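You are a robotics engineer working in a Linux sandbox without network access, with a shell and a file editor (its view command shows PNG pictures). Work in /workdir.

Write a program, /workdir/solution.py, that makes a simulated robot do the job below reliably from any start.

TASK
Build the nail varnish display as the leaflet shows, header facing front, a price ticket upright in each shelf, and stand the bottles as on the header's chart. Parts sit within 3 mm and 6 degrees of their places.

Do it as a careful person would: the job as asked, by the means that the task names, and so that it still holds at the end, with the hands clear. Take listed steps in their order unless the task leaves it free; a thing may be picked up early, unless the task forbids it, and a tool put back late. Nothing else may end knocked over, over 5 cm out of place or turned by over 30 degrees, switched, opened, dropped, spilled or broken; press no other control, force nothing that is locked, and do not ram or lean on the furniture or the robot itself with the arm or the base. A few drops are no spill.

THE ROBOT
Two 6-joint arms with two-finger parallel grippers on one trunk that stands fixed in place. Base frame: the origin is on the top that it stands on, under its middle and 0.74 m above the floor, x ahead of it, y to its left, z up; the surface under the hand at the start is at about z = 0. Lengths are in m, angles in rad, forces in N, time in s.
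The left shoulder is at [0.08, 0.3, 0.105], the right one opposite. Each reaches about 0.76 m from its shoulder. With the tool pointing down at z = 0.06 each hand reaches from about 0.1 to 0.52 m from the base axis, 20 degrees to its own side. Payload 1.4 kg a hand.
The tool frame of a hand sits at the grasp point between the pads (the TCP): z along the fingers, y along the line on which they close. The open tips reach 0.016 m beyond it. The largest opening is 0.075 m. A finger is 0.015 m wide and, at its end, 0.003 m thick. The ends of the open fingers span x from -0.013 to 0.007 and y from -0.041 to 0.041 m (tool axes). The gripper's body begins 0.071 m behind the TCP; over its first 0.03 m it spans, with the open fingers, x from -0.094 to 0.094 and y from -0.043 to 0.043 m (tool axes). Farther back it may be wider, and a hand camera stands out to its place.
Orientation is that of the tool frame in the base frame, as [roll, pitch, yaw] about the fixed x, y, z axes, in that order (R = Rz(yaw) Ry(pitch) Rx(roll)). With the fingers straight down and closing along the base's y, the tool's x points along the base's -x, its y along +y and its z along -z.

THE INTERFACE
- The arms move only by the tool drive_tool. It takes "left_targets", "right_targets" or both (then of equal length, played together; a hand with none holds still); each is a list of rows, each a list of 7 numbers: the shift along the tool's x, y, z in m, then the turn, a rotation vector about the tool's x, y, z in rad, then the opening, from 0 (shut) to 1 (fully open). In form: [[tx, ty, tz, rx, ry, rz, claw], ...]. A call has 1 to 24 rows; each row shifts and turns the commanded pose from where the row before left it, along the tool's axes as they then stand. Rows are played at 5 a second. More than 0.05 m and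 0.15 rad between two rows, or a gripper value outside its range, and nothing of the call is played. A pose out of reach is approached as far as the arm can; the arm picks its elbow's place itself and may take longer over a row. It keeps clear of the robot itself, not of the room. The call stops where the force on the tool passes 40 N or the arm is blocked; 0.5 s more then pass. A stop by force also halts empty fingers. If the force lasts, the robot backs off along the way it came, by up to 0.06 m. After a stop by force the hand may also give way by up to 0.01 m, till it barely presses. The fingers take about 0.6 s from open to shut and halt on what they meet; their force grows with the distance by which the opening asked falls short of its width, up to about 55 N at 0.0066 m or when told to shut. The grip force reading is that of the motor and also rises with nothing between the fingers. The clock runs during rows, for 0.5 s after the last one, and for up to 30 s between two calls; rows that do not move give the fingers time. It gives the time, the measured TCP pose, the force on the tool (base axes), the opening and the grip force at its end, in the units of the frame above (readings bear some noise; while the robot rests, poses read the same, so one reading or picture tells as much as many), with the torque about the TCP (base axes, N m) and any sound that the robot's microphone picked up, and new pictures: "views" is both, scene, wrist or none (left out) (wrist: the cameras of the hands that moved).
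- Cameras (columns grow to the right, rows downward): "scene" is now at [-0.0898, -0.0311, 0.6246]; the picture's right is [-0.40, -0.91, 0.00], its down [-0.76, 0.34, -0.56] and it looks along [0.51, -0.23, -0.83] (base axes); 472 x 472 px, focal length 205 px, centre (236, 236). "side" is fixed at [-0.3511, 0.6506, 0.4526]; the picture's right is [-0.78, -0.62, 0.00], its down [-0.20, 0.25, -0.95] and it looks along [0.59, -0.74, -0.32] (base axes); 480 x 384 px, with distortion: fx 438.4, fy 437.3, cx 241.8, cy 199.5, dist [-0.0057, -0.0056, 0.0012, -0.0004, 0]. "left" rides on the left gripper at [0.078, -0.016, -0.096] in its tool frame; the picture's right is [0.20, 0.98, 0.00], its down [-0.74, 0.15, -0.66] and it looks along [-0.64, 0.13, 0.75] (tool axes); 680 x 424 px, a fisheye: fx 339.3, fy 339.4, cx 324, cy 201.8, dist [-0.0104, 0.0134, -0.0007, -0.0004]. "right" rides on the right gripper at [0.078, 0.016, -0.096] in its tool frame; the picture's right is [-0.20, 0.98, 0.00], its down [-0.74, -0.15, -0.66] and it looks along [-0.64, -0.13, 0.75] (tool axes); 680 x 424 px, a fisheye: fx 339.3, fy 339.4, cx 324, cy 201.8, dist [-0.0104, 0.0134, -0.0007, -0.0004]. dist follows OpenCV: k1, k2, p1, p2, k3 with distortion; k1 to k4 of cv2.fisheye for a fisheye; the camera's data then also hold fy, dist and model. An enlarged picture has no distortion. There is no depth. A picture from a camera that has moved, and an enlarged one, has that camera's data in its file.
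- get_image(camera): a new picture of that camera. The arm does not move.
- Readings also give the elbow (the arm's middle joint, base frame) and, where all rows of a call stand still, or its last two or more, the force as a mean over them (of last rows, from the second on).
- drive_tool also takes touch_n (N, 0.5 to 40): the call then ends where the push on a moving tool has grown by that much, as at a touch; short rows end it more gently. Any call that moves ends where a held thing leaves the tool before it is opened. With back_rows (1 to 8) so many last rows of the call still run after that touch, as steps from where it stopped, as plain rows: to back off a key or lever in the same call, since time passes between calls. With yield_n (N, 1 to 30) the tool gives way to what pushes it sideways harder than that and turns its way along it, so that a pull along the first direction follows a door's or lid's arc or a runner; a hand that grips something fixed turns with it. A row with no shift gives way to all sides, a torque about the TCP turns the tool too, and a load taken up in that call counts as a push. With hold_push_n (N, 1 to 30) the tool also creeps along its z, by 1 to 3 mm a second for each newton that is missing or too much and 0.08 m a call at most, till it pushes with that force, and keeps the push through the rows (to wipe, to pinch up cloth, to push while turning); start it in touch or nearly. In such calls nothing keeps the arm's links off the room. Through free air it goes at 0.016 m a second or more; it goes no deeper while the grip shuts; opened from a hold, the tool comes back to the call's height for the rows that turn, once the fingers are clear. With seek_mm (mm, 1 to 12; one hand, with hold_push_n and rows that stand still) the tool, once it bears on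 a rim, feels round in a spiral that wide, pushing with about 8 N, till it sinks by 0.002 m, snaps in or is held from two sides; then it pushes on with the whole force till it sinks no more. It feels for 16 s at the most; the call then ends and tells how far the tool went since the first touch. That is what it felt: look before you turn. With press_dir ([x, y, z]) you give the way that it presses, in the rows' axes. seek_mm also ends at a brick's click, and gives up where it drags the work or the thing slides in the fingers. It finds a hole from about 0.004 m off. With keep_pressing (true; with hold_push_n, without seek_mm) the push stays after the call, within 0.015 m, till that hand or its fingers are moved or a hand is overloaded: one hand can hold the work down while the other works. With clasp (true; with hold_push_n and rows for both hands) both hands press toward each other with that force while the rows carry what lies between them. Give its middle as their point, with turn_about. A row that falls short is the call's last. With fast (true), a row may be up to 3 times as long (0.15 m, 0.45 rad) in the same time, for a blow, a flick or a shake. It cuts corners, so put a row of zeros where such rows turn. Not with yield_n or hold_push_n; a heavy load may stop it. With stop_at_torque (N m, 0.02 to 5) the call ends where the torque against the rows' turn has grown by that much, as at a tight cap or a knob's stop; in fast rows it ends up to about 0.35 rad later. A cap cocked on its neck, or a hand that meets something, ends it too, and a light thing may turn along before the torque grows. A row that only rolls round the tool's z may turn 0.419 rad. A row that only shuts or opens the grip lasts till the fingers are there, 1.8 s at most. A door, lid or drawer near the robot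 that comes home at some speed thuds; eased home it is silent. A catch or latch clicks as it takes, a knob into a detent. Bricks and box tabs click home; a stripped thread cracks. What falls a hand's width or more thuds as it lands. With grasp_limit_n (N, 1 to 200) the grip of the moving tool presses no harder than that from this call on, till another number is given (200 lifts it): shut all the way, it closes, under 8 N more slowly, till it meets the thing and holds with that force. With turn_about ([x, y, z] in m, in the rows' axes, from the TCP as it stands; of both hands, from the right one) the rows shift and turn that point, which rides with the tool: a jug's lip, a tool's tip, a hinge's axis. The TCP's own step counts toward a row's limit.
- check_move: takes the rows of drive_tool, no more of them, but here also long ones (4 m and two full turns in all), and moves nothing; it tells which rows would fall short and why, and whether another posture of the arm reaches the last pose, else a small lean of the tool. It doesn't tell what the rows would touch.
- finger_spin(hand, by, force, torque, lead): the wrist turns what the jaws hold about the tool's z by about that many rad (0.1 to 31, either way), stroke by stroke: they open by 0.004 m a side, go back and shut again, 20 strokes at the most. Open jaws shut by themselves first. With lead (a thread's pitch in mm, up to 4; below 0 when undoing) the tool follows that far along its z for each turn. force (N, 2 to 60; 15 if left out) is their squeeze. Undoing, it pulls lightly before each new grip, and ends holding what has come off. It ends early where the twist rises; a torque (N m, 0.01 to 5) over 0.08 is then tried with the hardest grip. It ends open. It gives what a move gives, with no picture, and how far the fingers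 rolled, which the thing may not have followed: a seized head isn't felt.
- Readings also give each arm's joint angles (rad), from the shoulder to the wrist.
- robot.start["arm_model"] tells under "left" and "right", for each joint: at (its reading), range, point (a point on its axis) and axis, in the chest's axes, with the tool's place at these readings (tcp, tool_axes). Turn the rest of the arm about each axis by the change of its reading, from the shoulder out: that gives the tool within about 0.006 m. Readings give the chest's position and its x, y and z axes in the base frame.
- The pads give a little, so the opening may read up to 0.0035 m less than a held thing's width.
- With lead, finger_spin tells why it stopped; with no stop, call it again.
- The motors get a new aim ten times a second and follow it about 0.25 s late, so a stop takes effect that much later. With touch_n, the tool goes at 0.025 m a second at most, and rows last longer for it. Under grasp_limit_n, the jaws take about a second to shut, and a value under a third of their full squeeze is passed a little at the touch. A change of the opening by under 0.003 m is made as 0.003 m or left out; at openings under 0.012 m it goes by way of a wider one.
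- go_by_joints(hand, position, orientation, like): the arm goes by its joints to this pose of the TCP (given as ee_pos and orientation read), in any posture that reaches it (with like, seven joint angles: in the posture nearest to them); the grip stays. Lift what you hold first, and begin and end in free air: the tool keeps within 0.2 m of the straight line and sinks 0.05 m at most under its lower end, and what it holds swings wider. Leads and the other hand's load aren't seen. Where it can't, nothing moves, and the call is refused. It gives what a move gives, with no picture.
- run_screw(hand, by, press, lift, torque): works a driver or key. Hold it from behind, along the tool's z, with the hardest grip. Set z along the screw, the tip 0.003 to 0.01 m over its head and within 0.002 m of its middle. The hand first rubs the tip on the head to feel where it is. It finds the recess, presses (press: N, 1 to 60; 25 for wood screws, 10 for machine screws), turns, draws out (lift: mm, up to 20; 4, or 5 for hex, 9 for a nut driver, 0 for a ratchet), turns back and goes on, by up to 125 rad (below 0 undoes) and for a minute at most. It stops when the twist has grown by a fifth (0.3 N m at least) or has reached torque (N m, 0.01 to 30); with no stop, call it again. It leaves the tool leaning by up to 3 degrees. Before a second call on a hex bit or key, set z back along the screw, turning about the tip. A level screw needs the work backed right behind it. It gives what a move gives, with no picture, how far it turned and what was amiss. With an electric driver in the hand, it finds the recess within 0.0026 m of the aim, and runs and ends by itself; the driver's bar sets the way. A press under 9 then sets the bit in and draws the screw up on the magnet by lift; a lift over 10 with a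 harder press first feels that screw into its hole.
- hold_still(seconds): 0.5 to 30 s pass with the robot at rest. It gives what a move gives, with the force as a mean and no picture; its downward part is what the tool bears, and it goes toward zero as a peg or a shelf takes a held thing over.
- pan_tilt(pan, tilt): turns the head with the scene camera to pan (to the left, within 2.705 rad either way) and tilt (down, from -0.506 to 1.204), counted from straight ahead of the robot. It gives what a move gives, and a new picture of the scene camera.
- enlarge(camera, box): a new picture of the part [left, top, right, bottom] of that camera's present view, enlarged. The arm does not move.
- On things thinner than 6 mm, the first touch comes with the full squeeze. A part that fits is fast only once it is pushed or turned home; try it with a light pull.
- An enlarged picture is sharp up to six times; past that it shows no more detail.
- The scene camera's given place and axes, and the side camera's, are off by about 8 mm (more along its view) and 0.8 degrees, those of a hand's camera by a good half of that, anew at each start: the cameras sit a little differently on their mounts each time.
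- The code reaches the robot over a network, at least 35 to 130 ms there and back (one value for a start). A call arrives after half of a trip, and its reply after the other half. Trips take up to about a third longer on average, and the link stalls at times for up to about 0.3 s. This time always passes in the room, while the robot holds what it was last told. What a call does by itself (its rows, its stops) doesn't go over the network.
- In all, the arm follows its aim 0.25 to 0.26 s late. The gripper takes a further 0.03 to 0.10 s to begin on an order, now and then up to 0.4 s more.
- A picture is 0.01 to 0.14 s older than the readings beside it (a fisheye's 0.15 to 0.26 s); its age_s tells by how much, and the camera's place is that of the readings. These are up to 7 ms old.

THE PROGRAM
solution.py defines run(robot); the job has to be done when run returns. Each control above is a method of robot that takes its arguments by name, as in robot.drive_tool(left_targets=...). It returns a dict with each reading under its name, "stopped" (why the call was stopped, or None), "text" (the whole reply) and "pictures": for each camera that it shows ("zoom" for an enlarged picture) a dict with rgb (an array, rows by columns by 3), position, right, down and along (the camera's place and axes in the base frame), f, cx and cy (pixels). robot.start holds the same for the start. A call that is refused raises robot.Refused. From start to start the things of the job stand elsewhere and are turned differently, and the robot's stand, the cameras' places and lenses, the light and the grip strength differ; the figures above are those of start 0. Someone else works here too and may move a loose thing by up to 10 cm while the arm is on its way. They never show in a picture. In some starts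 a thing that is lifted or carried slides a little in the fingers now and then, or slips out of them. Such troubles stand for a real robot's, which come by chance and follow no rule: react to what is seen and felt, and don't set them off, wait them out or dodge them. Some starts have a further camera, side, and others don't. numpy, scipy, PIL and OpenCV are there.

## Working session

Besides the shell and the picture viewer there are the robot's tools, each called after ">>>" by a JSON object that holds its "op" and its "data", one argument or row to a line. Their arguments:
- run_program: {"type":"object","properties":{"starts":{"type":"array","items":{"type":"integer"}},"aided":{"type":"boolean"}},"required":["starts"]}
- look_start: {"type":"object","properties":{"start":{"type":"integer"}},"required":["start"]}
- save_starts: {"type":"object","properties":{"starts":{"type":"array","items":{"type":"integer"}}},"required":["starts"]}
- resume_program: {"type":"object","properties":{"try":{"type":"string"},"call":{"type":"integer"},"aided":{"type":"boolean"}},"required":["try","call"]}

Start 0 reads:
time_s: 0.0
left_ee_pos: [0.398, 0.2946, 0.1148]
left_orientation: [-3.133, -0.01, -3.137]
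left_force: [-0.7, 0.1, -0.7]
left_ft_torque: [0.05, -0.03, 0.0]
left_finger_gap: 0.075
left_gripper_force: 0.1
left_joint angles: [0.01, 0.44, 0.0, 1.33, 1.382, 1.56, 0.016]
left_elbow: [0.1921, 0.2988, 0.3439]
right_ee_pos: [0.1867, -0.6297, 0.1175]
right_orientation: [-3.14, -0.008, 3.126]
right_force: [-1.0, 0.2, 0.2]
right_ft_torque: [-0.03, 0.0, -0.02]
right_finger_gap: 0.075
right_gripper_force: 0.1
right_joint angles: [-1.089, 0.389, 0.0, 1.391, 1.365, 1.58, -1.075]
right_elbow: [0.116, -0.4069, 0.349]
chest position: [-0.0001, 0.0, 0.105]
chest axes: [[1.0, 0.0, 0.0], [0.0, 1.0, 0.0], [0.0, 0.0, 1.0]]
head pan, tilt: [-0.417, 0.979]
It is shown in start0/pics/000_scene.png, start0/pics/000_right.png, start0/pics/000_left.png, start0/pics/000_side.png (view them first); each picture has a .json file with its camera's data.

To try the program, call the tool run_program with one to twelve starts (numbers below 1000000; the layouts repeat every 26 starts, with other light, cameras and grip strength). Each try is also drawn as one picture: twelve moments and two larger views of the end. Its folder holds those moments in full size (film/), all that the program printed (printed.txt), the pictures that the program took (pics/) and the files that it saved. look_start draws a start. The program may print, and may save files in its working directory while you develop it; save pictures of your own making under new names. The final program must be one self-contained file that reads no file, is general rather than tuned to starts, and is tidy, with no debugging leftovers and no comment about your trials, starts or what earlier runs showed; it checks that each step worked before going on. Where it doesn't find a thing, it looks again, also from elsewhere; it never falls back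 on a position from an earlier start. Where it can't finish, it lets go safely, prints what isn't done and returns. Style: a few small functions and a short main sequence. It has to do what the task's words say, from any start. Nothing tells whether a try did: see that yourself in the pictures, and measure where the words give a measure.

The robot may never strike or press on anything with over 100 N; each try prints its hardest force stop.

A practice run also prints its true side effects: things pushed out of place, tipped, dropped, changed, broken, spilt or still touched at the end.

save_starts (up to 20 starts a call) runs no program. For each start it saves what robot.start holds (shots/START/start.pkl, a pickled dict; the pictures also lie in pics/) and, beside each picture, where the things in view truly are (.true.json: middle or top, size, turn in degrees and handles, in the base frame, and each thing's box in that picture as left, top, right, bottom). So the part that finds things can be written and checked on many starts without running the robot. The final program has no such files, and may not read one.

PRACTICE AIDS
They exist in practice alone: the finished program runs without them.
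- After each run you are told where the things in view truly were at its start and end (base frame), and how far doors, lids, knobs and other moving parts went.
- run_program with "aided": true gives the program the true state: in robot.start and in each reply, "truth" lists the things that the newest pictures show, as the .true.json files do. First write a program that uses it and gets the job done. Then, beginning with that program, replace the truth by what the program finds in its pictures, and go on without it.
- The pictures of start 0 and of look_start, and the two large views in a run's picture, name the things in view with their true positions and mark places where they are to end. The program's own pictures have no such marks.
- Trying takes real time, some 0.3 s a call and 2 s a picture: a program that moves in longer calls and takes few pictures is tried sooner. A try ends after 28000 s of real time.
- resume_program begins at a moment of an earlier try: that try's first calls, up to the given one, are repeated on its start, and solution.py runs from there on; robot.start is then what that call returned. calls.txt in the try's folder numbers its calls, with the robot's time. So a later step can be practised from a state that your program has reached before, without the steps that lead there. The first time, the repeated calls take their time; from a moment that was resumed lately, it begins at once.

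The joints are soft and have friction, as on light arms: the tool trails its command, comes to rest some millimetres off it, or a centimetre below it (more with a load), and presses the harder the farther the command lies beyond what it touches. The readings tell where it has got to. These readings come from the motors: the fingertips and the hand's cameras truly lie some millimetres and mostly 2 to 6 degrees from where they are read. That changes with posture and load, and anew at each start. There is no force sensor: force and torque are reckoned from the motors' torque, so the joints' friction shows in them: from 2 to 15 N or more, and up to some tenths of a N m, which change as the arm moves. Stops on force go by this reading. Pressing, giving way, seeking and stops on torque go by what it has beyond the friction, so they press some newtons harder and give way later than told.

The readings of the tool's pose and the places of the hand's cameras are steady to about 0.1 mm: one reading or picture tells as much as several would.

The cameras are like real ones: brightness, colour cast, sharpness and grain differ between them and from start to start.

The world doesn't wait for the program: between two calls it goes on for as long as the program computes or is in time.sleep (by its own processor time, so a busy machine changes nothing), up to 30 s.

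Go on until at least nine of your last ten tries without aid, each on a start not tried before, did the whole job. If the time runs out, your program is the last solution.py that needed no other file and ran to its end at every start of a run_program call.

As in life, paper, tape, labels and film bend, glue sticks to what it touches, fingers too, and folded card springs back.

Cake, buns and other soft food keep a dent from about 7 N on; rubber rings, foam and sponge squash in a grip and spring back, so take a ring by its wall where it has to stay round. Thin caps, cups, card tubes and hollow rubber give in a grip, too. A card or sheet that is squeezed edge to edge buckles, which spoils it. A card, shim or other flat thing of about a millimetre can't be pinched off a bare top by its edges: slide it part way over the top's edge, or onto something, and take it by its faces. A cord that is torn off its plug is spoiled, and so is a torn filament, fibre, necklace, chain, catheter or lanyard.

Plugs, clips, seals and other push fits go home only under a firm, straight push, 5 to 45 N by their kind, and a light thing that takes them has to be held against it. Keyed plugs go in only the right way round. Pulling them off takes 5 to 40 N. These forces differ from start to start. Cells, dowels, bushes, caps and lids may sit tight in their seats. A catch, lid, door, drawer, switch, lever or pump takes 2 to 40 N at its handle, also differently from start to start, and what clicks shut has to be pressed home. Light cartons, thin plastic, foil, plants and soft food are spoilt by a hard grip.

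```bash
cd /workdir; ls -laR . | head -50; cat start0/pics/*.json; nproc; free -g; python3 -V
```

```text
.:
total 16
drwxr-xr-x  4 agent agent 4096 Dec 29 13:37 .
drwxr-xr-x 22 root  root  4096 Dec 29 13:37 ..
drwxr-xr-x  2 agent agent 4096 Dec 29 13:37 pics
drwxr-xr-x  3 agent agent 4096 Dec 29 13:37 start0

./pics:
total 8
drwxr-xr-x 2 agent agent 4096 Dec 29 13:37 .
drwxr-xr-x 4 agent agent 4096 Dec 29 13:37 ..

./start0:
total 12
drwxr-xr-x 3 agent agent 4096 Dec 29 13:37 .
drwxr-xr-x 4 agent agent 4096 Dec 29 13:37 ..
drwxr-xr-x 2 agent agent 4096 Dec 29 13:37 pics

./start0/pics:
total 1364
drwxr-xr-x 2 agent agent   4096 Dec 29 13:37 .
drwxr-xr-x 3 agent agent   4096 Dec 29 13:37 ..
-rw-r--r-- 1 agent agent    276 Jan  1  1970 000_left.json
-rw-r--r-- 1 agent agent 359579 Jan  1  1970 000_left.png
-rw-r--r-- 1 agent agent    278 Jan  1  1970 000_right.json
-rw-r--r-- 1 agent agent 324260 Jan  1  1970 000_right.png
-rw-r--r-- 1 agent agent    200 Jan  1  1970 000_scene.json
-rw-r--r-- 1 agent agent 367990 Jan  1  1970 000_scene.png
-rw-r--r-- 1 agent agent    278 Jan  1  1970 000_side.json
-rw-r--r-- 1 agent agent 311697 Jan  1  1970 000_side.png
{"position": [0.3208, 0.2788, 0.2118], "right": [-0.2087, 0.9779, -0.0082], "down": [0.7438, 0.1642, 0.6481], "along": [0.635, 0.1291, -0.7616], "f": 339.3, "cx": 324.0, "cy": 201.8, "fy": 339.4, "dist": [-0.0104, 0.0134, -0.0007, -0.0004], "model": "fisheye", "age_s": 0.182}{"position": [0.1096, -0.6129, 0.2148], "right": [0.2175, 0.9761, -0.0047], "down": [0.7418, -0.1622, 0.6507], "along": [0.6344, -0.145, -0.7593], "f": 339.3, "cx": 324.0, "cy": 201.8, "fy": 339.4, "dist": [-0.0104, 0.0134, -0.0007, -0.0004], "model": "fisheye", "age_s": 0.222}{"position": [-0.0898, -0.0311, 0.6246], "right": [-0.4047, -0.9144, 0.0],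 "down": [-0.7589, 0.3359, -0.558], "along": [0.5102, -0.2258, -0.8299], "f": 204.9, "cx": 236.0, "cy": 236.0, "age_s": 0.023}{"position": [-0.3511, 0.6506, 0.4526], "right": [-0.7807, -0.6249, 0.0], "down": [-0.203, 0.2536, -0.9458], "along": [0.591, -0.7384, -0.3248], "f": 438.4, "cx": 241.8, "cy": 199.5, "fy": 437.3, "dist": [-0.0057, -0.0056, 0.0012, -0.0004, 0], "model": "radial", "age_s": 0.014}2
               total        used        free      shared  buff/cache   available
Mem:               3           0           3           0           0           3
Swap:              0           0           0
Python 3.13.15
```

View /workdir/start0/pics/000_scene.png

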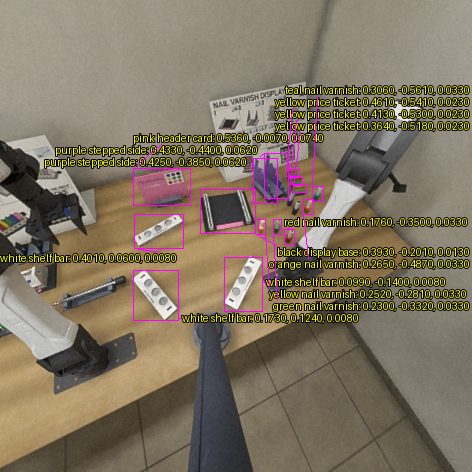

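View /workdir/start0/pics/000_right.png

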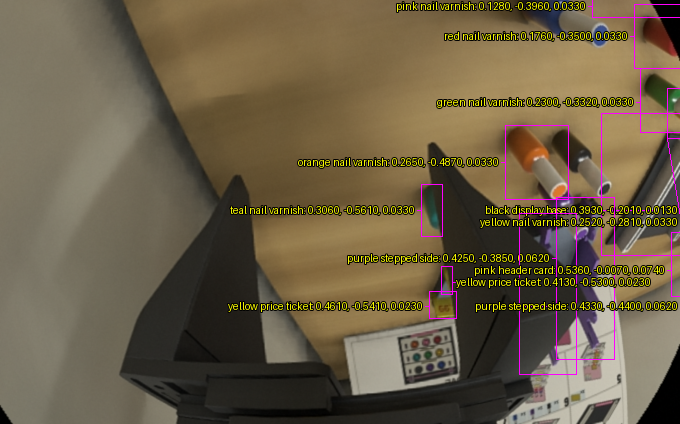

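View /workdir/start0/pics/000_left.png

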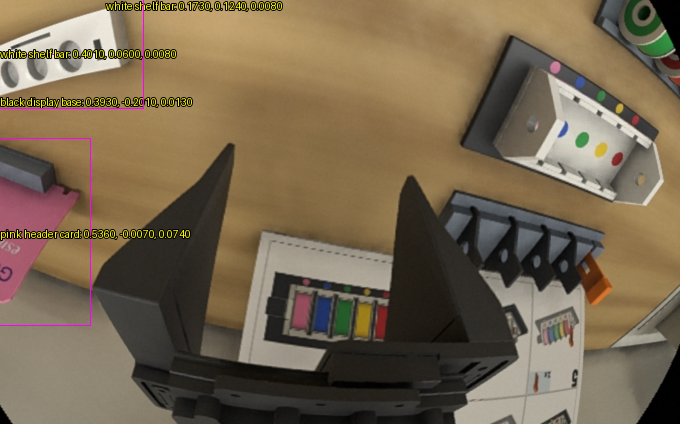

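View /workdir/start0/pics/000_side.png

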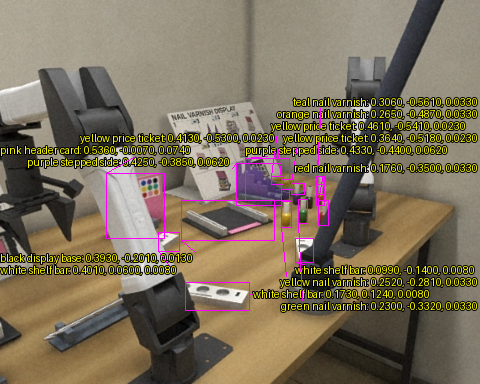

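>>> {"op": "save_starts", "data": {
  "starts": [0,1,2,3,4,5,6,7,8,9,10,11,12]
}}

```text
shots/0: start.pkl, pics/000_scene.true.json, pics/000_right.true.json, pics/000_left.true.json, pics/000_side.true.json
shots/1: start.pkl, pics/000_scene.true.json, pics/000_right.true.json, pics/000_left.true.json, pics/000_side.true.json
shots/2: start.pkl, pics/000_scene.true.json, pics/000_right.true.json, pics/000_left.true.json, pics/000_side.true.json
shots/3: start.pkl, pics/000_scene.true.json, pics/000_right.true.json, pics/000_left.true.json, pics/000_side.true.json
shots/4: start.pkl, pics/000_scene.true.json, pics/000_right.true.json, pics/000_left.true.json, pics/000_side.true.json
shots/5: start.pkl, pics/000_scene.true.json, pics/000_right.true.json, pics/000_left.true.json, pics/000_side.true.json
shots/6: start.pkl, pics/000_scene.true.json, pics/000_right.true.json, pics/000_left.true.json, pics/000_side.true.json
shots/7: start.pkl, pics/000_scene.true.json, pics/000_right.true.json, pics/000_left.true.json, pics/000_side.true.json
shots/8: start.pkl, pics/000_scene.true.json, pics/000_right.true.json, pics/000_left.true.json, pics/000_side.true.json
shots/9: start.pkl, pics/000_scene.true.json, pics/000_right.true.json, pics/000_left.true.json, pics/000_side.true.json
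shots/10: start.pkl, pics/000_scene.true.json, pics/000_right.true.json, pics/000_left.true.json, pics/000_side.true.json
shots/11: start.pkl, pics/000_scene.true.json, pics/000_right.true.json, pics/000_left.true.json, pics/000_side.true.json
shots/12: start.pkl, pics/000_scene.true.json, pics/000_right.true.json, pics/000_left.true.json, pics/000_side.true.json
```

```bash
cd /workdir; ls -R shots | head -40; pip list 2>/dev/null; which gcc g++ cc
```

```text
shots:
0
1
10
11
12
2
3
4
5
6
7
8
9

shots/0:
pics
start.pkl

shots/0/pics:
000_left.json
000_left.png
000_left.true.json
000_right.json
000_right.png
000_right.true.json
000_scene.json
000_scene.png
000_scene.true.json
000_side.json
000_side.png
000_side.true.json

shots/1:
pics
start.pkl

shots/1/pics:
000_left.json
000_left.pngwhich: no gcc in (/usr/local/sbin:/usr/local/bin:/usr/sbin:/usr/bin:/sbin:/bin)
which: no g++ in (/usr/local/sbin:/usr/local/bin:/usr/sbin:/usr/bin:/sbin:/bin)
which: no cc in (/usr/local/sbin:/usr/local/bin:/usr/sbin:/usr/bin:/sbin:/bin)
```

>>> {"op": "save_starts", "data": {
  "starts": [13,14,15,16,17,18,19,20,21,22,23,24,25]
}}

```text
shots/13: start.pkl, pics/000_scene.true.json, pics/000_right.true.json, pics/000_left.true.json, pics/000_side.true.json
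shots/14: start.pkl, pics/000_scene.true.json, pics/000_right.true.json, pics/000_left.true.json, pics/000_side.true.json
shots/15: start.pkl, pics/000_scene.true.json, pics/000_right.true.json, pics/000_left.true.json, pics/000_side.true.json
shots/16: start.pkl, pics/000_scene.true.json, pics/000_right.true.json, pics/000_left.true.json, pics/000_side.true.json
shots/17: start.pkl, pics/000_scene.true.json, pics/000_right.true.json, pics/000_left.true.json, pics/000_side.true.json
shots/18: start.pkl, pics/000_scene.true.json, pics/000_right.true.json, pics/000_left.true.json, pics/000_side.true.json
shots/19: start.pkl, pics/000_scene.true.json, pics/000_right.true.json, pics/000_left.true.json, pics/000_side.true.json
shots/20: start.pkl, pics/000_scene.true.json, pics/000_right.true.json, pics/000_left.true.json, pics/000_side.true.json
shots/21: start.pkl, pics/000_scene.true.json, pics/000_right.true.json, pics/000_left.true.json, pics/000_side.true.json
shots/22: start.pkl, pics/000_scene.true.json, pics/000_right.true.json, pics/000_left.true.json, pics/000_side.true.json
shots/23: start.pkl, pics/000_scene.true.json, pics/000_right.true.json, pics/000_left.true.json, pics/000_side.true.json
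shots/24: start.pkl, pics/000_scene.true.json, pics/000_right.true.json, pics/000_left.true.json, pics/000_side.true.json
shots/25: start.pkl, pics/000_scene.true.json, pics/000_right.true.json, pics/000_left.true.json, pics/000_side.true.json
```

```bash
cd /workdir; python3 -c "
import json,glob,pickle
for s in range(26):
    th={}
    for f in glob.glob(f'shots/{s}/pics/*.true.json'):
        for t in json.load(open(f))['things']:
            th[(t['name'],tuple(t['centre']))]=t
    d=pickle.load(open(f'shots/{s}/start.pkl','rb'))
    print('START',s,d['left_ee_pos'],d['right_ee_pos'],d['head pan, tilt'],d['chest position'],list(d['pictures']),d['pictures']['scene']['position'],d['pictures']['scene']['f'])
    if s<6:
      for k,t in sorted(th.items()): print('   ',t['name'],t['centre'],t['size'],t['yaw'],t['tilt'],[ (a,t[a]) for a in t if a not in ('name','centre','size','yaw','tilt','box','foot_top_z')])
"
python3 -c "
from PIL import Image
import numpy as np
W=Image.new('RGB',(472*4,472*3))
for i in range(12):
    W.paste(Image.open(f'/workdir/shots/{i}/pics/000_scene.png'),((i%4)*472,(i//4)*472))
W.save('/tmp/m.png')
"
```

```text
START 0 [0.398, 0.2946, 0.1148] [0.1867, -0.6297, 0.1175] [-0.417, 0.979] [-0.0001, 0.0, 0.105] ['scene', 'right', 'left', 'side'] [-0.0898 -0.0311  0.6246] 204.9
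    black display base [0.393, -0.201, 0.013] [0.19, 0.174, 0.025] -102.0 0 []
    green nail varnish [0.23, -0.332, 0.033] [0.024, 0.024, 0.066] -85.0 0 []
    orange nail varnish [0.265, -0.487, 0.033] [0.024, 0.024, 0.066] -86.0 0 []
    pink header card [0.536, -0.007, 0.074] [0.172, 0.003, 0.135] -96.0 2 []
    pink nail varnish [0.128, -0.396, 0.033] [0.024, 0.024, 0.066] 103.0 0 []
    purple stepped side [0.425, -0.385, 0.062] [0.005, 0.158, 0.112] -82.0 0 []
    purple stepped side [0.433, -0.44, 0.062] [0.005, 0.158, 0.112] -82.0 0 []
    red nail varnish [0.176, -0.35, 0.033] [0.024, 0.024, 0.066] -105.0 0 []
    teal nail varnish [0.306, -0.561, 0.033] [0.024, 0.024, 0.066] -38.0 0 []
    white shelf bar [0.099, -0.14, 0.008] [0.172, 0.043, 0.016] -52.0 0 []
    white shelf bar [0.173, 0.124, 0.008] [0.172, 0.043, 0.016] -158.0 0 []
    white shelf bar [0.401, 0.06, 0.008] [0.172, 0.043, 0.016] -76.0 0 []
    yellow nail varnish [0.252, -0.281, 0.033] [0.024, 0.024, 0.066] -73.0 0 []
    yellow price ticket [0.364, -0.518, 0.023] [0.05, 0.002, 0.033] -104.0 0 []
    yellow price ticket [0.413, -0.53, 0.023] [0.05, 0.002, 0.033] -104.0 0 []
    yellow price ticket [0.461, -0.541, 0.023] [0.05, 0.002, 0.033] -104.0 0 []
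START 1 [0.3979, 0.2944, 0.1142] [0.3976, -0.2951, 0.1221] [-0.058, 0.925] [0.0002, 0.0001, 0.1051] ['scene', 'right', 'left', 'side'] [-0.0797 -0.0047  0.6288] 176.2
    black display base [0.247, -0.011, 0.013] [0.19, 0.174, 0.025] 2.0 0 []
    green nail varnish [0.198, -0.151, 0.033] [0.024, 0.024, 0.066] -101.0 0 []
    orange nail varnish [0.207, -0.377, 0.033] [0.024, 0.024, 0.066] -156.0 0 []
    pink header card [0.524, 0.226, 0.074] [0.172, 0.003, 0.135] -91.0 2 []
    pink nail varnish [0.155, -0.179, 0.033] [0.024, 0.024, 0.066] -95.0 0 []
    purple stepped side [0.413, -0.206, 0.062] [0.005, 0.158, 0.112] -91.0 0 []
    purple stepped side [0.414, -0.15, 0.062] [0.005, 0.158, 0.112] -91.0 0 []
    red nail varnish [0.301, -0.264, 0.033] [0.024, 0.024, 0.066] 61.0 0 []
    teal nail varnish [0.186, -0.307, 0.033] [0.024, 0.024, 0.066] -103.0 0 []
    white shelf bar [0.329, 0.237, 0.008] [0.172, 0.043, 0.016] -84.0 0 []
    white shelf bar [0.413, 0.242, 0.008] [0.172, 0.043, 0.016] -91.0 0 []
    white shelf bar [0.426, -0.009, 0.008] [0.172, 0.043, 0.016] 66.0 0 []
    yellow nail varnish [0.281, -0.151, 0.033] [0.024, 0.024, 0.066] -82.0 0 []
    yellow price ticket [0.356, -0.356, 0.023] [0.05, 0.002, 0.033] -97.0 0 []
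    yellow price ticket [0.406, -0.362, 0.023] [0.05, 0.002, 0.033] -97.0 0 []
    yellow price ticket [0.455, -0.369, 0.023] [0.05, 0.002, 0.033] -97.0 0 []
START 2 [0.3981, 0.2954, 0.1149] [0.1864, -0.6294, 0.1181] [-0.466, 1.019] [-0.0001, 0.0001, 0.105] ['scene', 'right', 'left', 'side'] [-0.0939 -0.0333  0.6216] 236.3
    black display base [0.31, -0.213, 0.013] [0.19, 0.174, 0.025] 0.0 0 []
    green nail varnish [0.149, -0.257, 0.033] [0.024, 0.024, 0.066] -57.0 0 []
    orange nail varnish [0.148, -0.587, 0.033] [0.024, 0.024, 0.066] -118.0 0 []
    pink header card [0.41, 0.036, 0.074] [0.172, 0.003, 0.135] -95.0 2 []
    pink nail varnish [0.142, -0.354, 0.033] [0.024, 0.024, 0.066] -69.0 0 []
    purple stepped side [0.435, -0.435, 0.062] [0.005, 0.158, 0.112] -92.0 0 []
    purple stepped side [0.436, -0.379, 0.062] [0.005, 0.158, 0.112] -92.0 0 []
    red nail varnish [0.344, -0.502, 0.033] [0.024, 0.024, 0.066] -112.0 0 []
    teal nail varnish [0.297, -0.547, 0.033] [0.024, 0.024, 0.066] -114.0 0 []
    white shelf bar [0.115, -0.061, 0.008] [0.172, 0.043, 0.016] 80.0 0 []
    white shelf bar [0.264, -0.033, 0.008] [0.172, 0.043, 0.016] 27.0 0 []
    white shelf bar [0.524, -0.159, 0.008] [0.172, 0.043, 0.016] -32.0 0 []
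    yellow nail varnish [0.31, -0.347, 0.033] [0.024, 0.024, 0.066] 96.0 0 []
    yellow price ticket [0.397, -0.504, 0.023] [0.05, 0.002, 0.033] -106.0 0 []
    yellow price ticket [0.446, -0.518, 0.023] [0.05, 0.002, 0.033] -106.0 0 []
    yellow price ticket [0.494, -0.531, 0.023] [0.05, 0.002, 0.033] -106.0 0 []
START 3 [0.3978, 0.2942, 0.1098] [0.3977, -0.2943, 0.1223] [0.098, 0.981] [-0.0001, 0.0001, 0.1049] ['scene', 'right', 'left', 'side'] [-0.0836  0.0075  0.6245] 233.7
    black display base [0.373, 0.11, 0.013] [0.19, 0.174, 0.025] -89.0 0 []
    green nail varnish [0.265, -0.02, 0.033] [0.024, 0.024, 0.066] -108.0 0 []
    orange nail varnish [0.254, -0.282, 0.033] [0.024, 0.024, 0.066] -112.0 0 []
    pink header card [0.524, 0.29, 0.074] [0.172, 0.003, 0.135] -113.0 2 []
    pink nail varnish [0.157, -0.028, 0.033] [0.024, 0.024, 0.066] 135.0 0 []
    purple stepped side [0.418, -0.11, 0.062] [0.005, 0.158, 0.112] -95.0 0 []
    purple stepped side [0.423, -0.054, 0.062] [0.005, 0.158, 0.112] -95.0 0 []
    red nail varnish [0.194, -0.09, 0.033] [0.024, 0.024, 0.066] -106.0 0 []
    teal nail varnish [0.196, -0.154, 0.033] [0.024, 0.024, 0.066] -100.0 0 []
    white shelf bar [0.188, 0.299, 0.008] [0.172, 0.043, 0.016] 101.0 0 []
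    white shelf bar [0.292, 0.339, 0.008] [0.172, 0.043, 0.016] -81.0 0 []
    white shelf bar [0.384, 0.344, 0.008] [0.172, 0.043, 0.016] -101.0 0 []
    yellow nail varnish [0.193, 0.032, 0.033] [0.024, 0.024, 0.066] -105.0 0 []
    yellow price ticket [0.402, -0.248, 0.023] [0.05, 0.002, 0.033] -51.0 0 []
    yellow price ticket [0.441, -0.217, 0.023] [0.05, 0.002, 0.033] -51.0 0 []
    yellow price ticket [0.48, -0.185, 0.023] [0.05, 0.002, 0.033] -51.0 0 []
START 4 [0.3968, 0.2948, 0.1138] [0.1867, -0.6281, 0.1177] [-0.511, 0.998] [-0.0001, 0.0001, 0.105] ['scene', 'right', 'left', 'side'] [-0.0943 -0.0369  0.6231] 184.1
    black display base [0.405, -0.224, 0.013] [0.19, 0.174, 0.025] -91.0 0 []
    green nail varnish [0.271, -0.269, 0.033] [0.024, 0.024, 0.066] -83.0 0 []
    orange nail varnish [0.195, -0.58, 0.033] [0.024, 0.024, 0.066] -123.0 0 []
    pink header card [0.586, -0.044, 0.074] [0.172, 0.003, 0.135] -72.0 2 []
    pink nail varnish [0.166, -0.39, 0.033] [0.024, 0.024, 0.066] -69.0 0 []
    purple stepped side [0.417, -0.425, 0.062] [0.005, 0.158, 0.112] -98.0 0 []
    purple stepped side [0.424, -0.369, 0.062] [0.005, 0.158, 0.112] -98.0 0 []
    red nail varnish [0.307, -0.478, 0.033] [0.024, 0.024, 0.066] -95.0 0 []
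    teal nail varnish [0.184, -0.513, 0.033] [0.024, 0.024, 0.066] -63.0 0 []
    white shelf bar [0.14, -0.143, 0.008] [0.172, 0.043, 0.016] 7.0 0 []
    white shelf bar [0.21, -0.001, 0.008] [0.172, 0.043, 0.016] 150.0 0 []
    white shelf bar [0.366, -0.011, 0.008] [0.172, 0.043, 0.016] -102.0 0 []
    yellow nail varnish [0.211, -0.308, 0.033] [0.024, 0.024, 0.066] -101.0 0 []
    yellow price ticket [0.38, -0.538, 0.023] [0.05, 0.002, 0.033] -98.0 0 []
    yellow price ticket [0.43, -0.545, 0.023] [0.05, 0.002, 0.033] -98.0 0 []
    yellow price ticket [0.479, -0.552, 0.023] [0.05, 0.002, 0.033] -98.0 0 []
START 5 [0.3982, 0.2944, 0.1148] [0.3975, -0.295, 0.1219] [-0.209, 0.991] [-0.0001, 0.0001, 0.1051] ['scene', 'right', 'left', 'side'] [-0.0857 -0.0158  0.6236] 176.1
    black display base [0.252, -0.122, 0.013] [0.19, 0.174, 0.025] 11.0 0 []
    green nail varnish [0.222, -0.267, 0.033] [0.024, 0.024, 0.066] 91.0 0 []
    orange nail varnish [0.216, -0.474, 0.033] [0.024, 0.024, 0.066] 66.0 0 []
    pink header card [0.521, 0.131, 0.074] [0.172, 0.003, 0.135] -75.0 2 []
    pink nail varnish [0.149, -0.305, 0.033] [0.024, 0.024, 0.066] -90.0 0 []
    purple stepped side [0.409, -0.327, 0.062] [0.005, 0.158, 0.112] -98.0 0 []
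    purple stepped side [0.416, -0.271, 0.062] [0.005, 0.158, 0.112] -98.0 0 []
    red nail varnish [0.187, -0.359, 0.033] [0.024, 0.024, 0.066] -38.0 0 []
    teal nail varnish [0.389, -0.388, 0.033] [0.024, 0.024, 0.066] -102.0 0 []
    white shelf bar [0.203, 0.163, 0.008] [0.172, 0.043, 0.016] 110.0 0 []
    white shelf bar [0.353, 0.158, 0.008] [0.172, 0.043, 0.016] -73.0 0 []
    white shelf bar [0.487, -0.079, 0.008] [0.172, 0.043, 0.016] 144.0 0 []
    yellow nail varnish [0.292, -0.257, 0.033] [0.024, 0.024, 0.066] -94.0 0 []
    yellow price ticket [0.351, -0.457, 0.023] [0.05, 0.002, 0.033] -83.0 0 []
    yellow price ticket [0.401, -0.451, 0.023] [0.05, 0.002, 0.033] -83.0 0 []
    yellow price ticket [0.45, -0.445, 0.023] [0.05, 0.002, 0.033] -83.0 0 []
START 6 [0.3972, 0.2948, 0.1143] [0.3979, -0.2959, 0.1214] [-0.106, 0.923] [-0.0002, 0.0001, 0.105] ['scene', 'right', 'left', 'side'] [-0.0799 -0.0085  0.629 ] 184.0
START 7 [0.3974, 0.2939, 0.1145] [0.1579, -0.5385, 0.1219] [-0.319, 1.004] [-0.0, -0.0, 0.1051] ['scene', 'right', 'left', 'side'] [-0.0888 -0.0236  0.6226] 176.8
START 8 [0.3975, 0.2945, 0.1147] [0.1866, -0.6299, 0.1172] [-0.593, 1.012] [-0.0, 0.0, 0.105] ['scene', 'right', 'left', 'side'] [-0.0984 -0.0416  0.622 ] 179.2
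START 9 [0.3975, 0.2942, 0.1148] [0.1862, -0.6291, 0.1178] [-0.374, 0.99] [-0.0001, -0.0002, 0.105] ['scene', 'right', 'left', 'side'] [-0.0892 -0.0278  0.6238] 210.4
START 10 [0.397, 0.294, 0.1127] [0.3989, -0.2945, 0.1221] [0.007, 0.993] [0.0001, 0.0, 0.105] ['scene', 'right', 'left', 'side'] [-8.420e-02  6.000e-04  6.235e-01] 221.2
START 11 [0.3962, 0.2948, 0.1114] [0.1858, -0.628, 0.1174] [-0.449, 1.054] [0.0001, -0.0001, 0.105] ['scene', 'right', 'left', 'side'] [-0.0957 -0.031   0.6189] 218.3
START 12 [0.3977, 0.2945, 0.118] [0.3974, -0.2946, 0.1243] [0.22, 0.923] [-0.0001, 0.0001, 0.1052] ['scene', 'right', 'left', 'side'] [-0.0814  0.0175  0.6289] 209.7
START 13 [0.398, 0.2946, 0.1151] [0.3981, -0.2952, 0.1217] [-0.286, 1.025] [-0.0001, -0.0002, 0.1051] ['scene', 'right', 'left', 'side'] [-0.0895 -0.0209  0.621 ] 187.1
START 14 [0.3975, 0.2951, 0.1145] [0.1865, -0.6298, 0.1174] [-0.522, 0.88] [-0.0002, 0.0, 0.105] ['scene', 'right', 'left', 'side'] [-0.0878 -0.0415  0.6325] 189.4
START 15 [0.398, 0.2949, 0.1157] [0.3974, -0.2952, 0.1228] [-0.225, 1.023] [0.0001, -0.0002, 0.105] ['scene', 'right', 'left', 'side'] [-0.0882 -0.0166  0.6213] 216.6
START 16 [0.3972, 0.2947, 0.1068] [0.1855, -0.628, 0.1183] [-0.429, 0.942] [-0.0001, 0.0002, 0.1051] ['scene', 'right', 'left', 'side'] [-0.0879 -0.033   0.6274] 218.5
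START 17 [0.3974, 0.2947, 0.1155] [0.3979, -0.295, 0.123] [0.155, 1.031] [0.0002, -0.0002, 0.105] ['scene', 'right', 'left', 'side'] [-0.0878  0.0113  0.6206] 177.4
START 18 [0.3981, 0.2944, 0.1138] [0.3979, -0.295, 0.122] [0.119, 1.059] [-0.0, -0.0001, 0.1051] ['scene', 'right', 'left', 'side'] [-0.0895  0.0084  0.6186] 242.5
START 19 [0.3983, 0.2945, 0.1173] [0.3976, -0.2944, 0.1217] [0.119, 0.97] [-0.0001, -0.0, 0.105] ['scene', 'right', 'left', 'side'] [-0.0832  0.0092  0.6252] 195.6
START 20 [0.3977, 0.2945, 0.1148] [0.187, -0.6291, 0.1171] [-0.4, 0.998] [-0.0001, -0.0001, 0.105] ['scene', 'right', 'left', 'side'] [-0.0905 -0.0293  0.6231] 195.4
START 21 [0.3982, 0.2948, 0.1051] [0.1867, -0.6294, 0.1171] [-0.401, 1.004] [-0.0, -0.0001, 0.1051] ['scene', 'right', 'left', 'side'] [-0.0908 -0.0294  0.6228] 235.4
START 22 [0.3977, 0.2947, 0.1123] [0.1863, -0.6278, 0.118] [-0.59, 1.011] [-0.0, -0.0, 0.105] ['scene', 'right', 'left', 'side'] [-0.098  -0.0415  0.6222] 195.2
START 23 [0.397, 0.294, 0.1144] [0.3984, -0.2944, 0.1219] [-0.093, 1.009] [0.0001, -0.0001, 0.1049] ['scene', 'right', 'left', 'side'] [-0.0857 -0.0068  0.6223] 220.5
START 24 [0.3979, 0.2943, 0.1145] [0.3986, -0.295, 0.122] [0.225, 0.909] [0.0, 0.0001, 0.105] ['scene', 'right', 'left', 'side'] [-0.0805  0.0183  0.6301] 184.8
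START 25 [0.3973, 0.2944, 0.114] [0.3978, -0.2942, 0.1218] [0.058, 0.955] [0.0, 0.0001, 0.105] ['scene', 'right', 'left', 'side'] [-0.0816  0.0045  0.6265] 230.1
```

View /tmp/m.png

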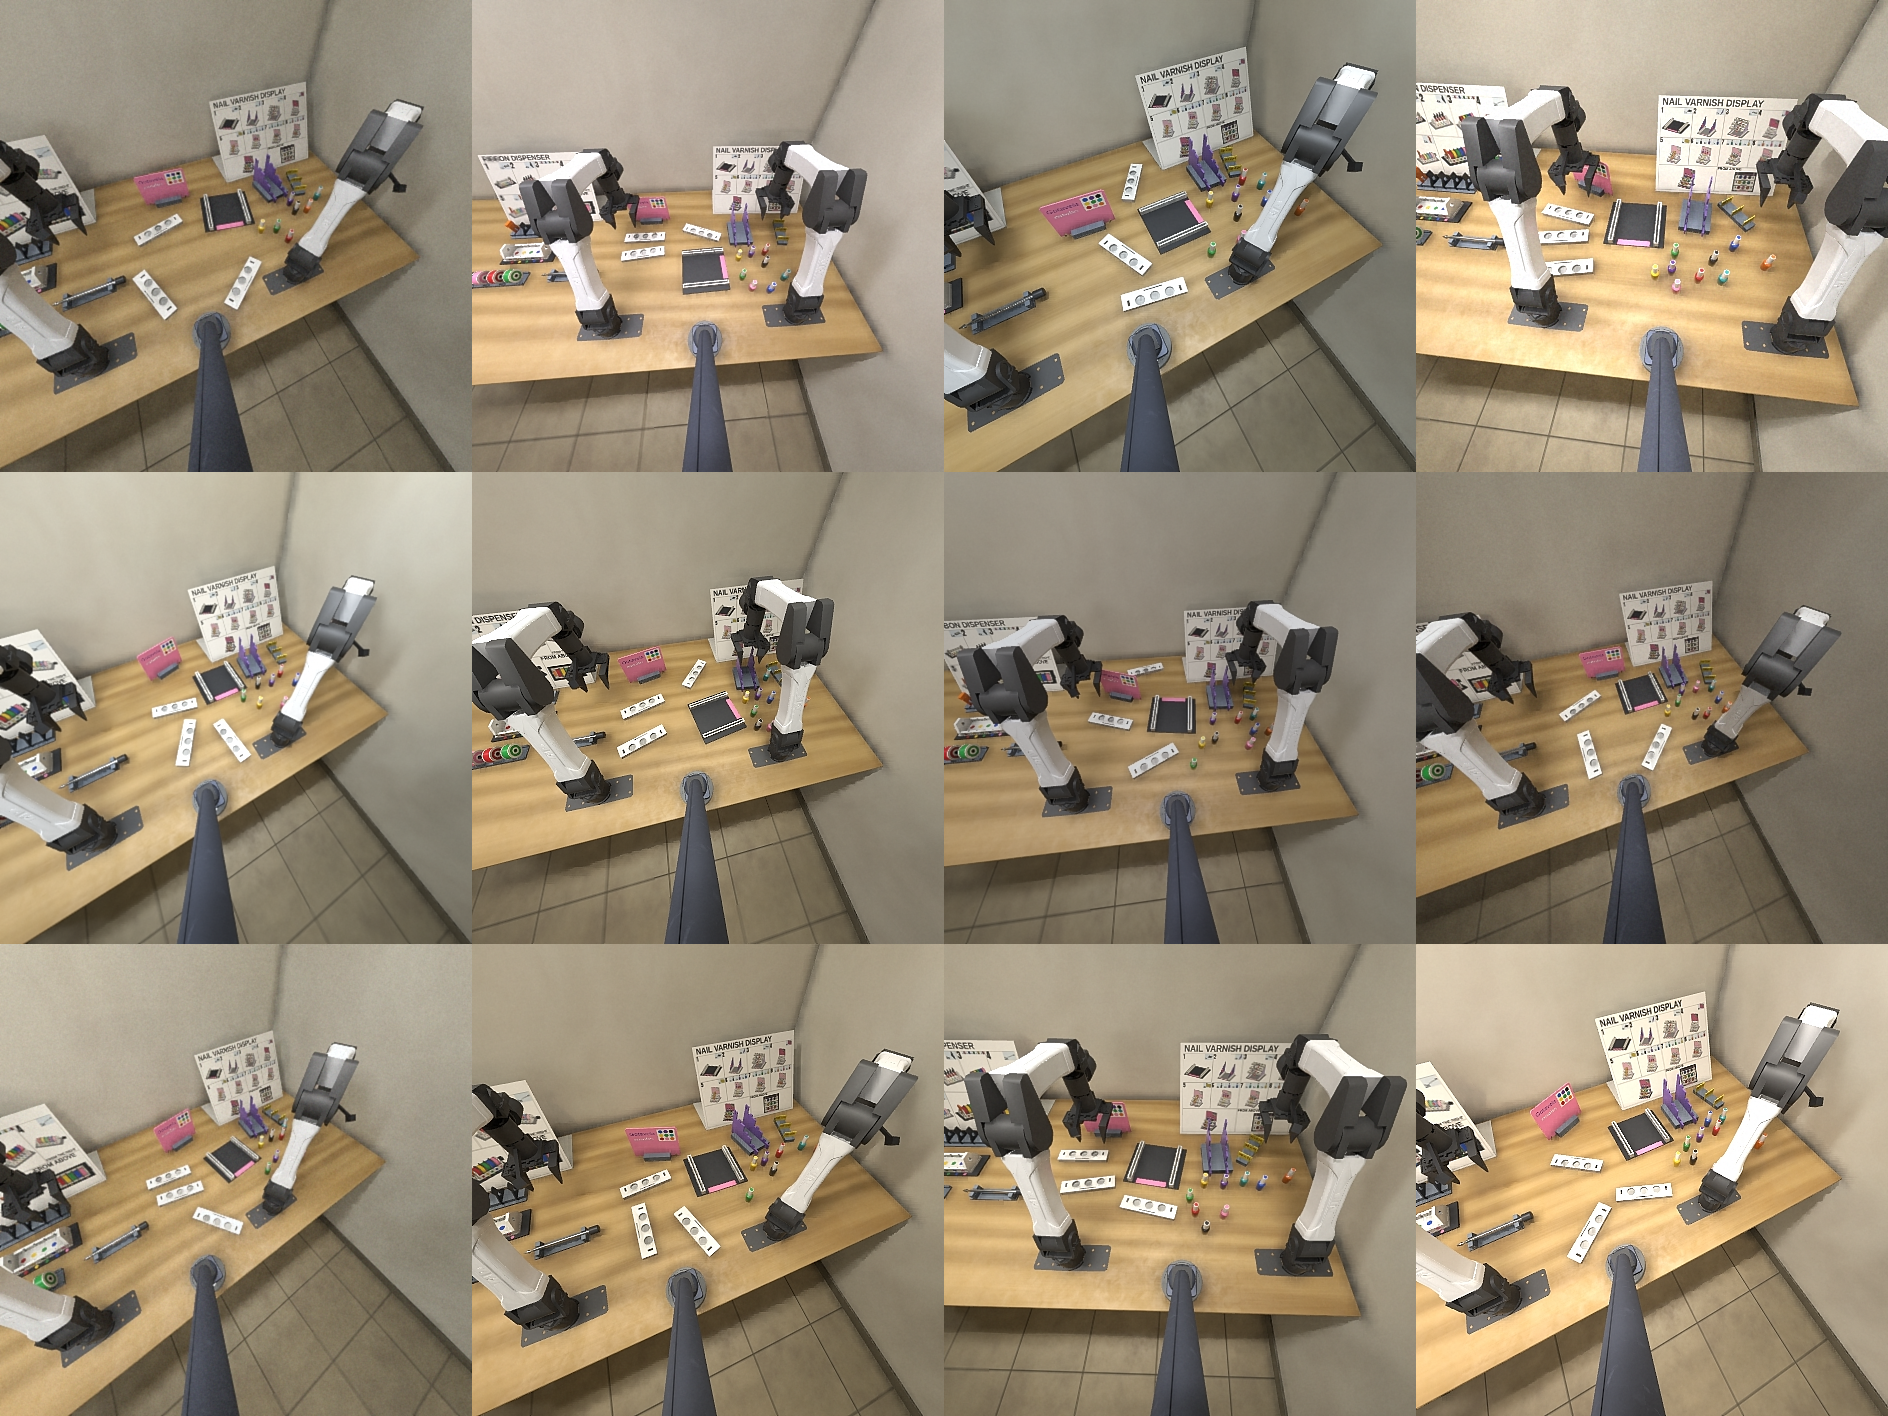

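```bash
cd /workdir; cat > solution.py <<'EOF'
import numpy as np, time
from PIL import Image
def run(robot):
    print(robot.start.keys())
    print([a for a in dir(robot) if not a.startswith('_')])
    def z(name, box, cam='scene'):
        t=time.time()
        r=robot.enlarge(camera=cam, box=box)
        p=r['pictures']['zoom']
        print(name, {k:(v if k!='rgb' else v.shape) for k,v in p.items()}, time.time()-t, r.get('time_s'))
        Image.fromarray(p['rgb']).save(name+'.png')
    z('leaf',[185,40,325,180])
    z('leaf1',[190,60,255,125])
    z('leaf2',[245,45,310,110])
    z('leaf3',[200,105,265,170])
    z('leaf4',[255,95,320,160])
    z('header',[95,180,175,260])
    z('base',[190,180,270,260])
    z('sides',[235,125,305,195])
    z('shelf',[170,260,250,340])
EOF
```

```text
(no output)
```

>>> {"op": "run_program", "data": {
  "starts": [2],
  "aided": true
}}

```text
start 2: the program ran to its end; ended at 2 s after 9 calls; force stops 0; side effects: none; picture: runs/003_start2/film.png
truly, at the start (base frame, m): black display base middle [0.31, -0.213, 0.013], turned 0.0 degrees; purple stepped side middle [0.436, -0.379, 0.062], turned -92.0 degrees; purple stepped side middle [0.435, -0.435, 0.062], turned -92.0 degrees; white shelf bar middle [0.115, -0.061, 0.008], turned 80.0 degrees; white shelf bar middle [0.264, -0.033, 0.008], turned 27.0 degrees; white shelf bar middle [0.524, -0.159, 0.008], turned -32.0 degrees; pink header card middle [0.41, 0.036, 0.074], turned -95.0 degrees; yellow price ticket middle [0.397, -0.504, 0.023], turned -106.0 degrees; yellow price ticket middle [0.446, -0.518, 0.023], turned -106.0 degrees; yellow price ticket middle [0.494, -0.531, 0.023], turned -106.0 degrees; red nail varnish middle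 [0.344, -0.502, 0.033], turned -112.0 degrees; pink nail varnish middle [0.142, -0.354, 0.033], turned -69.0 degrees; orange nail varnish middle [0.148, -0.587, 0.033], turned -118.0 degrees; yellow nail varnish middle [0.31, -0.347, 0.033], turned 96.0 degrees; green nail varnish middle [0.149, -0.257, 0.033], turned -57.0 degrees; teal nail varnish middle [0.297, -0.547, 0.033], turned -114.0 degrees
truly, at the end (base frame, m): black display base middle [0.31, -0.213, 0.013], turned 0.0 degrees; purple stepped side middle [0.436, -0.379, 0.062], turned -92.0 degrees; purple stepped side middle [0.435, -0.435, 0.062], turned -92.0 degrees; white shelf bar middle [0.115, -0.061, 0.008], turned 80.0 degrees; white shelf bar middle [0.264, -0.033, 0.008], turned 27.0 degrees; white shelf bar middle [0.524, -0.159, 0.008], turned -32.0 degrees; pink header card middle [0.41, 0.036, 0.074], turned -95.0 degrees; yellow price ticket middle [0.397, -0.504, 0.023], turned -106.0 degrees; yellow price ticket middle [0.446, -0.518, 0.023], turned -106.0 degrees; yellow price ticket middle [0.494, -0.531, 0.023], turned -106.0 degrees; red nail varnish middle [0.344, -0.502, 0.033], turned -112.0 degrees; pink nail varnish middle [0.142, -0.354, 0.033], turned -69.0 degrees; orange nail varnish middle [0.148, -0.587, 0.033], turned -118.0 degrees; yellow nail varnish middle [0.31, -0.347, 0.033], turned 96.0 degrees; green nail varnish middle [0.149, -0.257, 0.033], turned -57.0 degrees; teal nail varnish middle [0.297, -0.547, 0.033], turned -114.0 degrees
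0.7606,  0.3825, -0.5246]), 'along': array([ 0.4686, -0.2357, -0.8514]), 'f': 796.6, 'cx': 171.9, 'cy': 660.8, 'age_s': 0.048, 'rgb': (472, 472, 3)} 0.3918735980987549 None
leaf1 {'position': array([-0.0939, -0.0333,  0.6216]), 'right': array([-0.4493, -0.8934,  0.    ]), 'down': array([-0.7606,  0.3825, -0.5246]), 'along': array([ 0.4686, -0.2357, -0.8514]), 'f': 1715.8, 'cx': 334.0, 'cy': 1278.0, 'age_s': 0.024, 'rgb': (472, 472, 3)} 0.41976332664489746 None
leaf2 {'position': array([-0.0939, -0.0333,  0.6216]), 'right': array([-0.4493, -0.8934,  0.    ]), 'down': array([-0.7606,  0.3825, -0.5246]), 'along': array([ 0.4686, -0.2357, -0.8514]), 'f': 1715.8, 'cx': -65.4, 'cy': 1387.0, 'age_s': 0.023, 'rgb': (472, 472, 3)} 0.33710408210754395 None
leaf3 {'position': array([-0.0939, -0.0333,  0.6216]), 'right': array([-0.4493, -0.8934,  0.    ]), 'down': array([-0.7606,  0.3825, -0.5246]), 'along': array([ 0.4686, -0.2357, -0.8514]), 'f': 1715.8, 'cx': 261.4, 'cy': 951.3, 'age_s': 0.022, 'rgb': (472, 472, 3)} 0.3554503917694092 None
leaf4 {'position': array([-0.0939, -0.0333,  0.6216]), 'right': array([-0.4493, -0.8934,  0.    ]), 'down': array([-0.7606,  0.3825, -0.5246]), 'along': array([ 0.4686, -0.2357, -0.8514]), 'f': 1715.8, 'cx': -138.0, 'cy': 1023.9, 'age_s': 0.054, 'rgb': (472, 472, 3)} 0.3504650592803955 None
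header {'position': array([-0.0939, -0.0333,  0.6216]), 'right': array([-0.4493, -0.8934,  0.    ]), 'down': array([-0.7606,  0.3825, -0.5246]), 'along': array([ 0.4686, -0.2357, -0.8514]), 'f': 1394.1, 'cx': 831.9, 'cy': 330.4, 'age_s': 0.03, 'rgb': (472, 472, 3)} 0.34769678115844727 None
base {'position': array([-0.0939, -0.0333,  0.6216]), 'right': array([-0.4493, -0.8934,  0.    ]), 'down': array([-0.7606,  0.3825, -0.5246]), 'along': array([ 0.4686, -0.2357, -0.8514]), 'f': 1394.1, 'cx': 271.4, 'cy': 330.4, 'age_s': 0.039, 'rgb': (472, 472, 3)} 0.34926271438598633 None
sides {'position': array([-0.0939, -0.0333,  0.6216]), 'right': array([-0.4493, -0.8934,  0.    ]), 'down': array([-0.7606,  0.3825, -0.5246]), 'along': array([ 0.4686, -0.2357, -0.8514]), 'f': 1593.3, 'cx': 6.7, 'cy': 748.5, 'age_s': 0.048, 'rgb': (472, 472, 3)} 0.3289492130279541 None
shelf {'position': array([-0.0939, -0.0333,  0.6216]), 'right': array([-0.4493, -0.8934,  0.    ]), 'down': array([-0.7606,  0.3825, -0.5246]), 'along': array([ 0.4686, -0.2357, -0.8514]), 'f': 1394.1, 'cx': 389.4, 'cy': -141.6, 'age_s': 0.037, 'rgb': (472, 472, 3)} 0.32522130012512207 None
```

```bash
cd /workdir; ls -R runs | head -60; head -3 runs/003_start2/printed.txt; cat runs/003_start2/calls.txt; cat > mont.py <<'EOF'
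import sys
from PIL import Image
def mont(files,out,cols=3,scale=1.0):
    ims=[Image.open(f).convert('RGB') for f in files]
    ims=[i.resize((int(i.width*scale),int(i.height*scale)),Image.LANCZOS) for i in ims]
    w=max(i.width for i in ims);h=max(i.height for i in ims)
    rows=(len(ims)+cols-1)//cols
    W=Image.new('RGB',(w*cols,h*rows))
    for k,i in enumerate(ims): W.paste(i,((k%cols)*w,(k//cols)*h))
    W.save(out)
if __name__=='__main__':
    mont(sys.argv[4:],sys.argv[1],int(sys.argv[2]),float(sys.argv[3]))
EOF
D=$(dirname $(find runs/003_start2 -name leaf1.png)); python3 mont.py /tmp/m.png 2 1.6 $D/leaf1.png $D/leaf2.png $D/leaf3.png $D/leaf4.png;  python3 mont.py /tmp/m2.png 2 1.6 $D/header.png $D/base.png $D/sides.png $D/shelf.png
```

```text
runs:
003_start2

runs/003_start2:
base.png
calls.txt
film
film.png
header.png
leaf.png
leaf1.png
leaf2.png
leaf3.png
leaf4.png
pics
printed.txt
shelf.png
sides.png
solution.py

runs/003_start2/film:
00_0s.png
01_0s.png
02_0s.png
03_0s.png
04_0s.png
05_0s.png
06_2s.png
07_2s.png
08_2s.png
09_2s.png
10_2s.png
11_2s.png

runs/003_start2/pics:
000_left.json
000_left.png
000_right.json
000_right.png
000_scene.json
000_scene.png
000_side.json
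000_side.png
001_zoom.json
001_zoom.png
002_zoom.json
002_zoom.png
003_zoom.json
003_zoom.png
004_zoom.json
004_zoom.png
005_zoom.json
005_zoom.png
006_zoom.json
006_zoom.png
007_zoom.json
007_zoom.png
008_zoom.json
008_zoom.png
009_zoom.json
dict_keys(['stopped', 'text', 'time_s', 'left_ee_pos', 'left_orientation', 'left_force', 'left_ft_torque', 'left_finger_gap', 'left_gripper_force', 'left_joint angles', 'left_elbow', 'right_ee_pos', 'right_orientation', 'right_force', 'right_ft_torque', 'right_finger_gap', 'right_gripper_force', 'right_joint angles', 'right_elbow', 'chest position', 'chest axes', 'head pan, tilt', 'truth', 'pictures', 'arm_model'])
['Refused', 'start']
leaf {'position': array([-0.0939, -0.0333,  0.6216]), 'right': array([-0.4493, -0.8934,  0.    ]), 'down': array([-0.7606,  0.3825, -0.5246]), 'along': array([ 0.4686, -0.2357, -0.8514]), 'f': 796.6, 'cx': 171.9, 'cy': 660.8, 'age_s': 0.048, 'rgb': (472, 472, 3)} 0.3918735980987549 None
1 0.1 s enlarge
2 0.3 s enlarge
3 0.5 s enlarge
4 0.7 s enlarge
5 0.9 s enlarge
6 1.1 s enlarge
7 1.3 s enlarge
8 1.5 s enlarge
9 1.7 s enlarge
```

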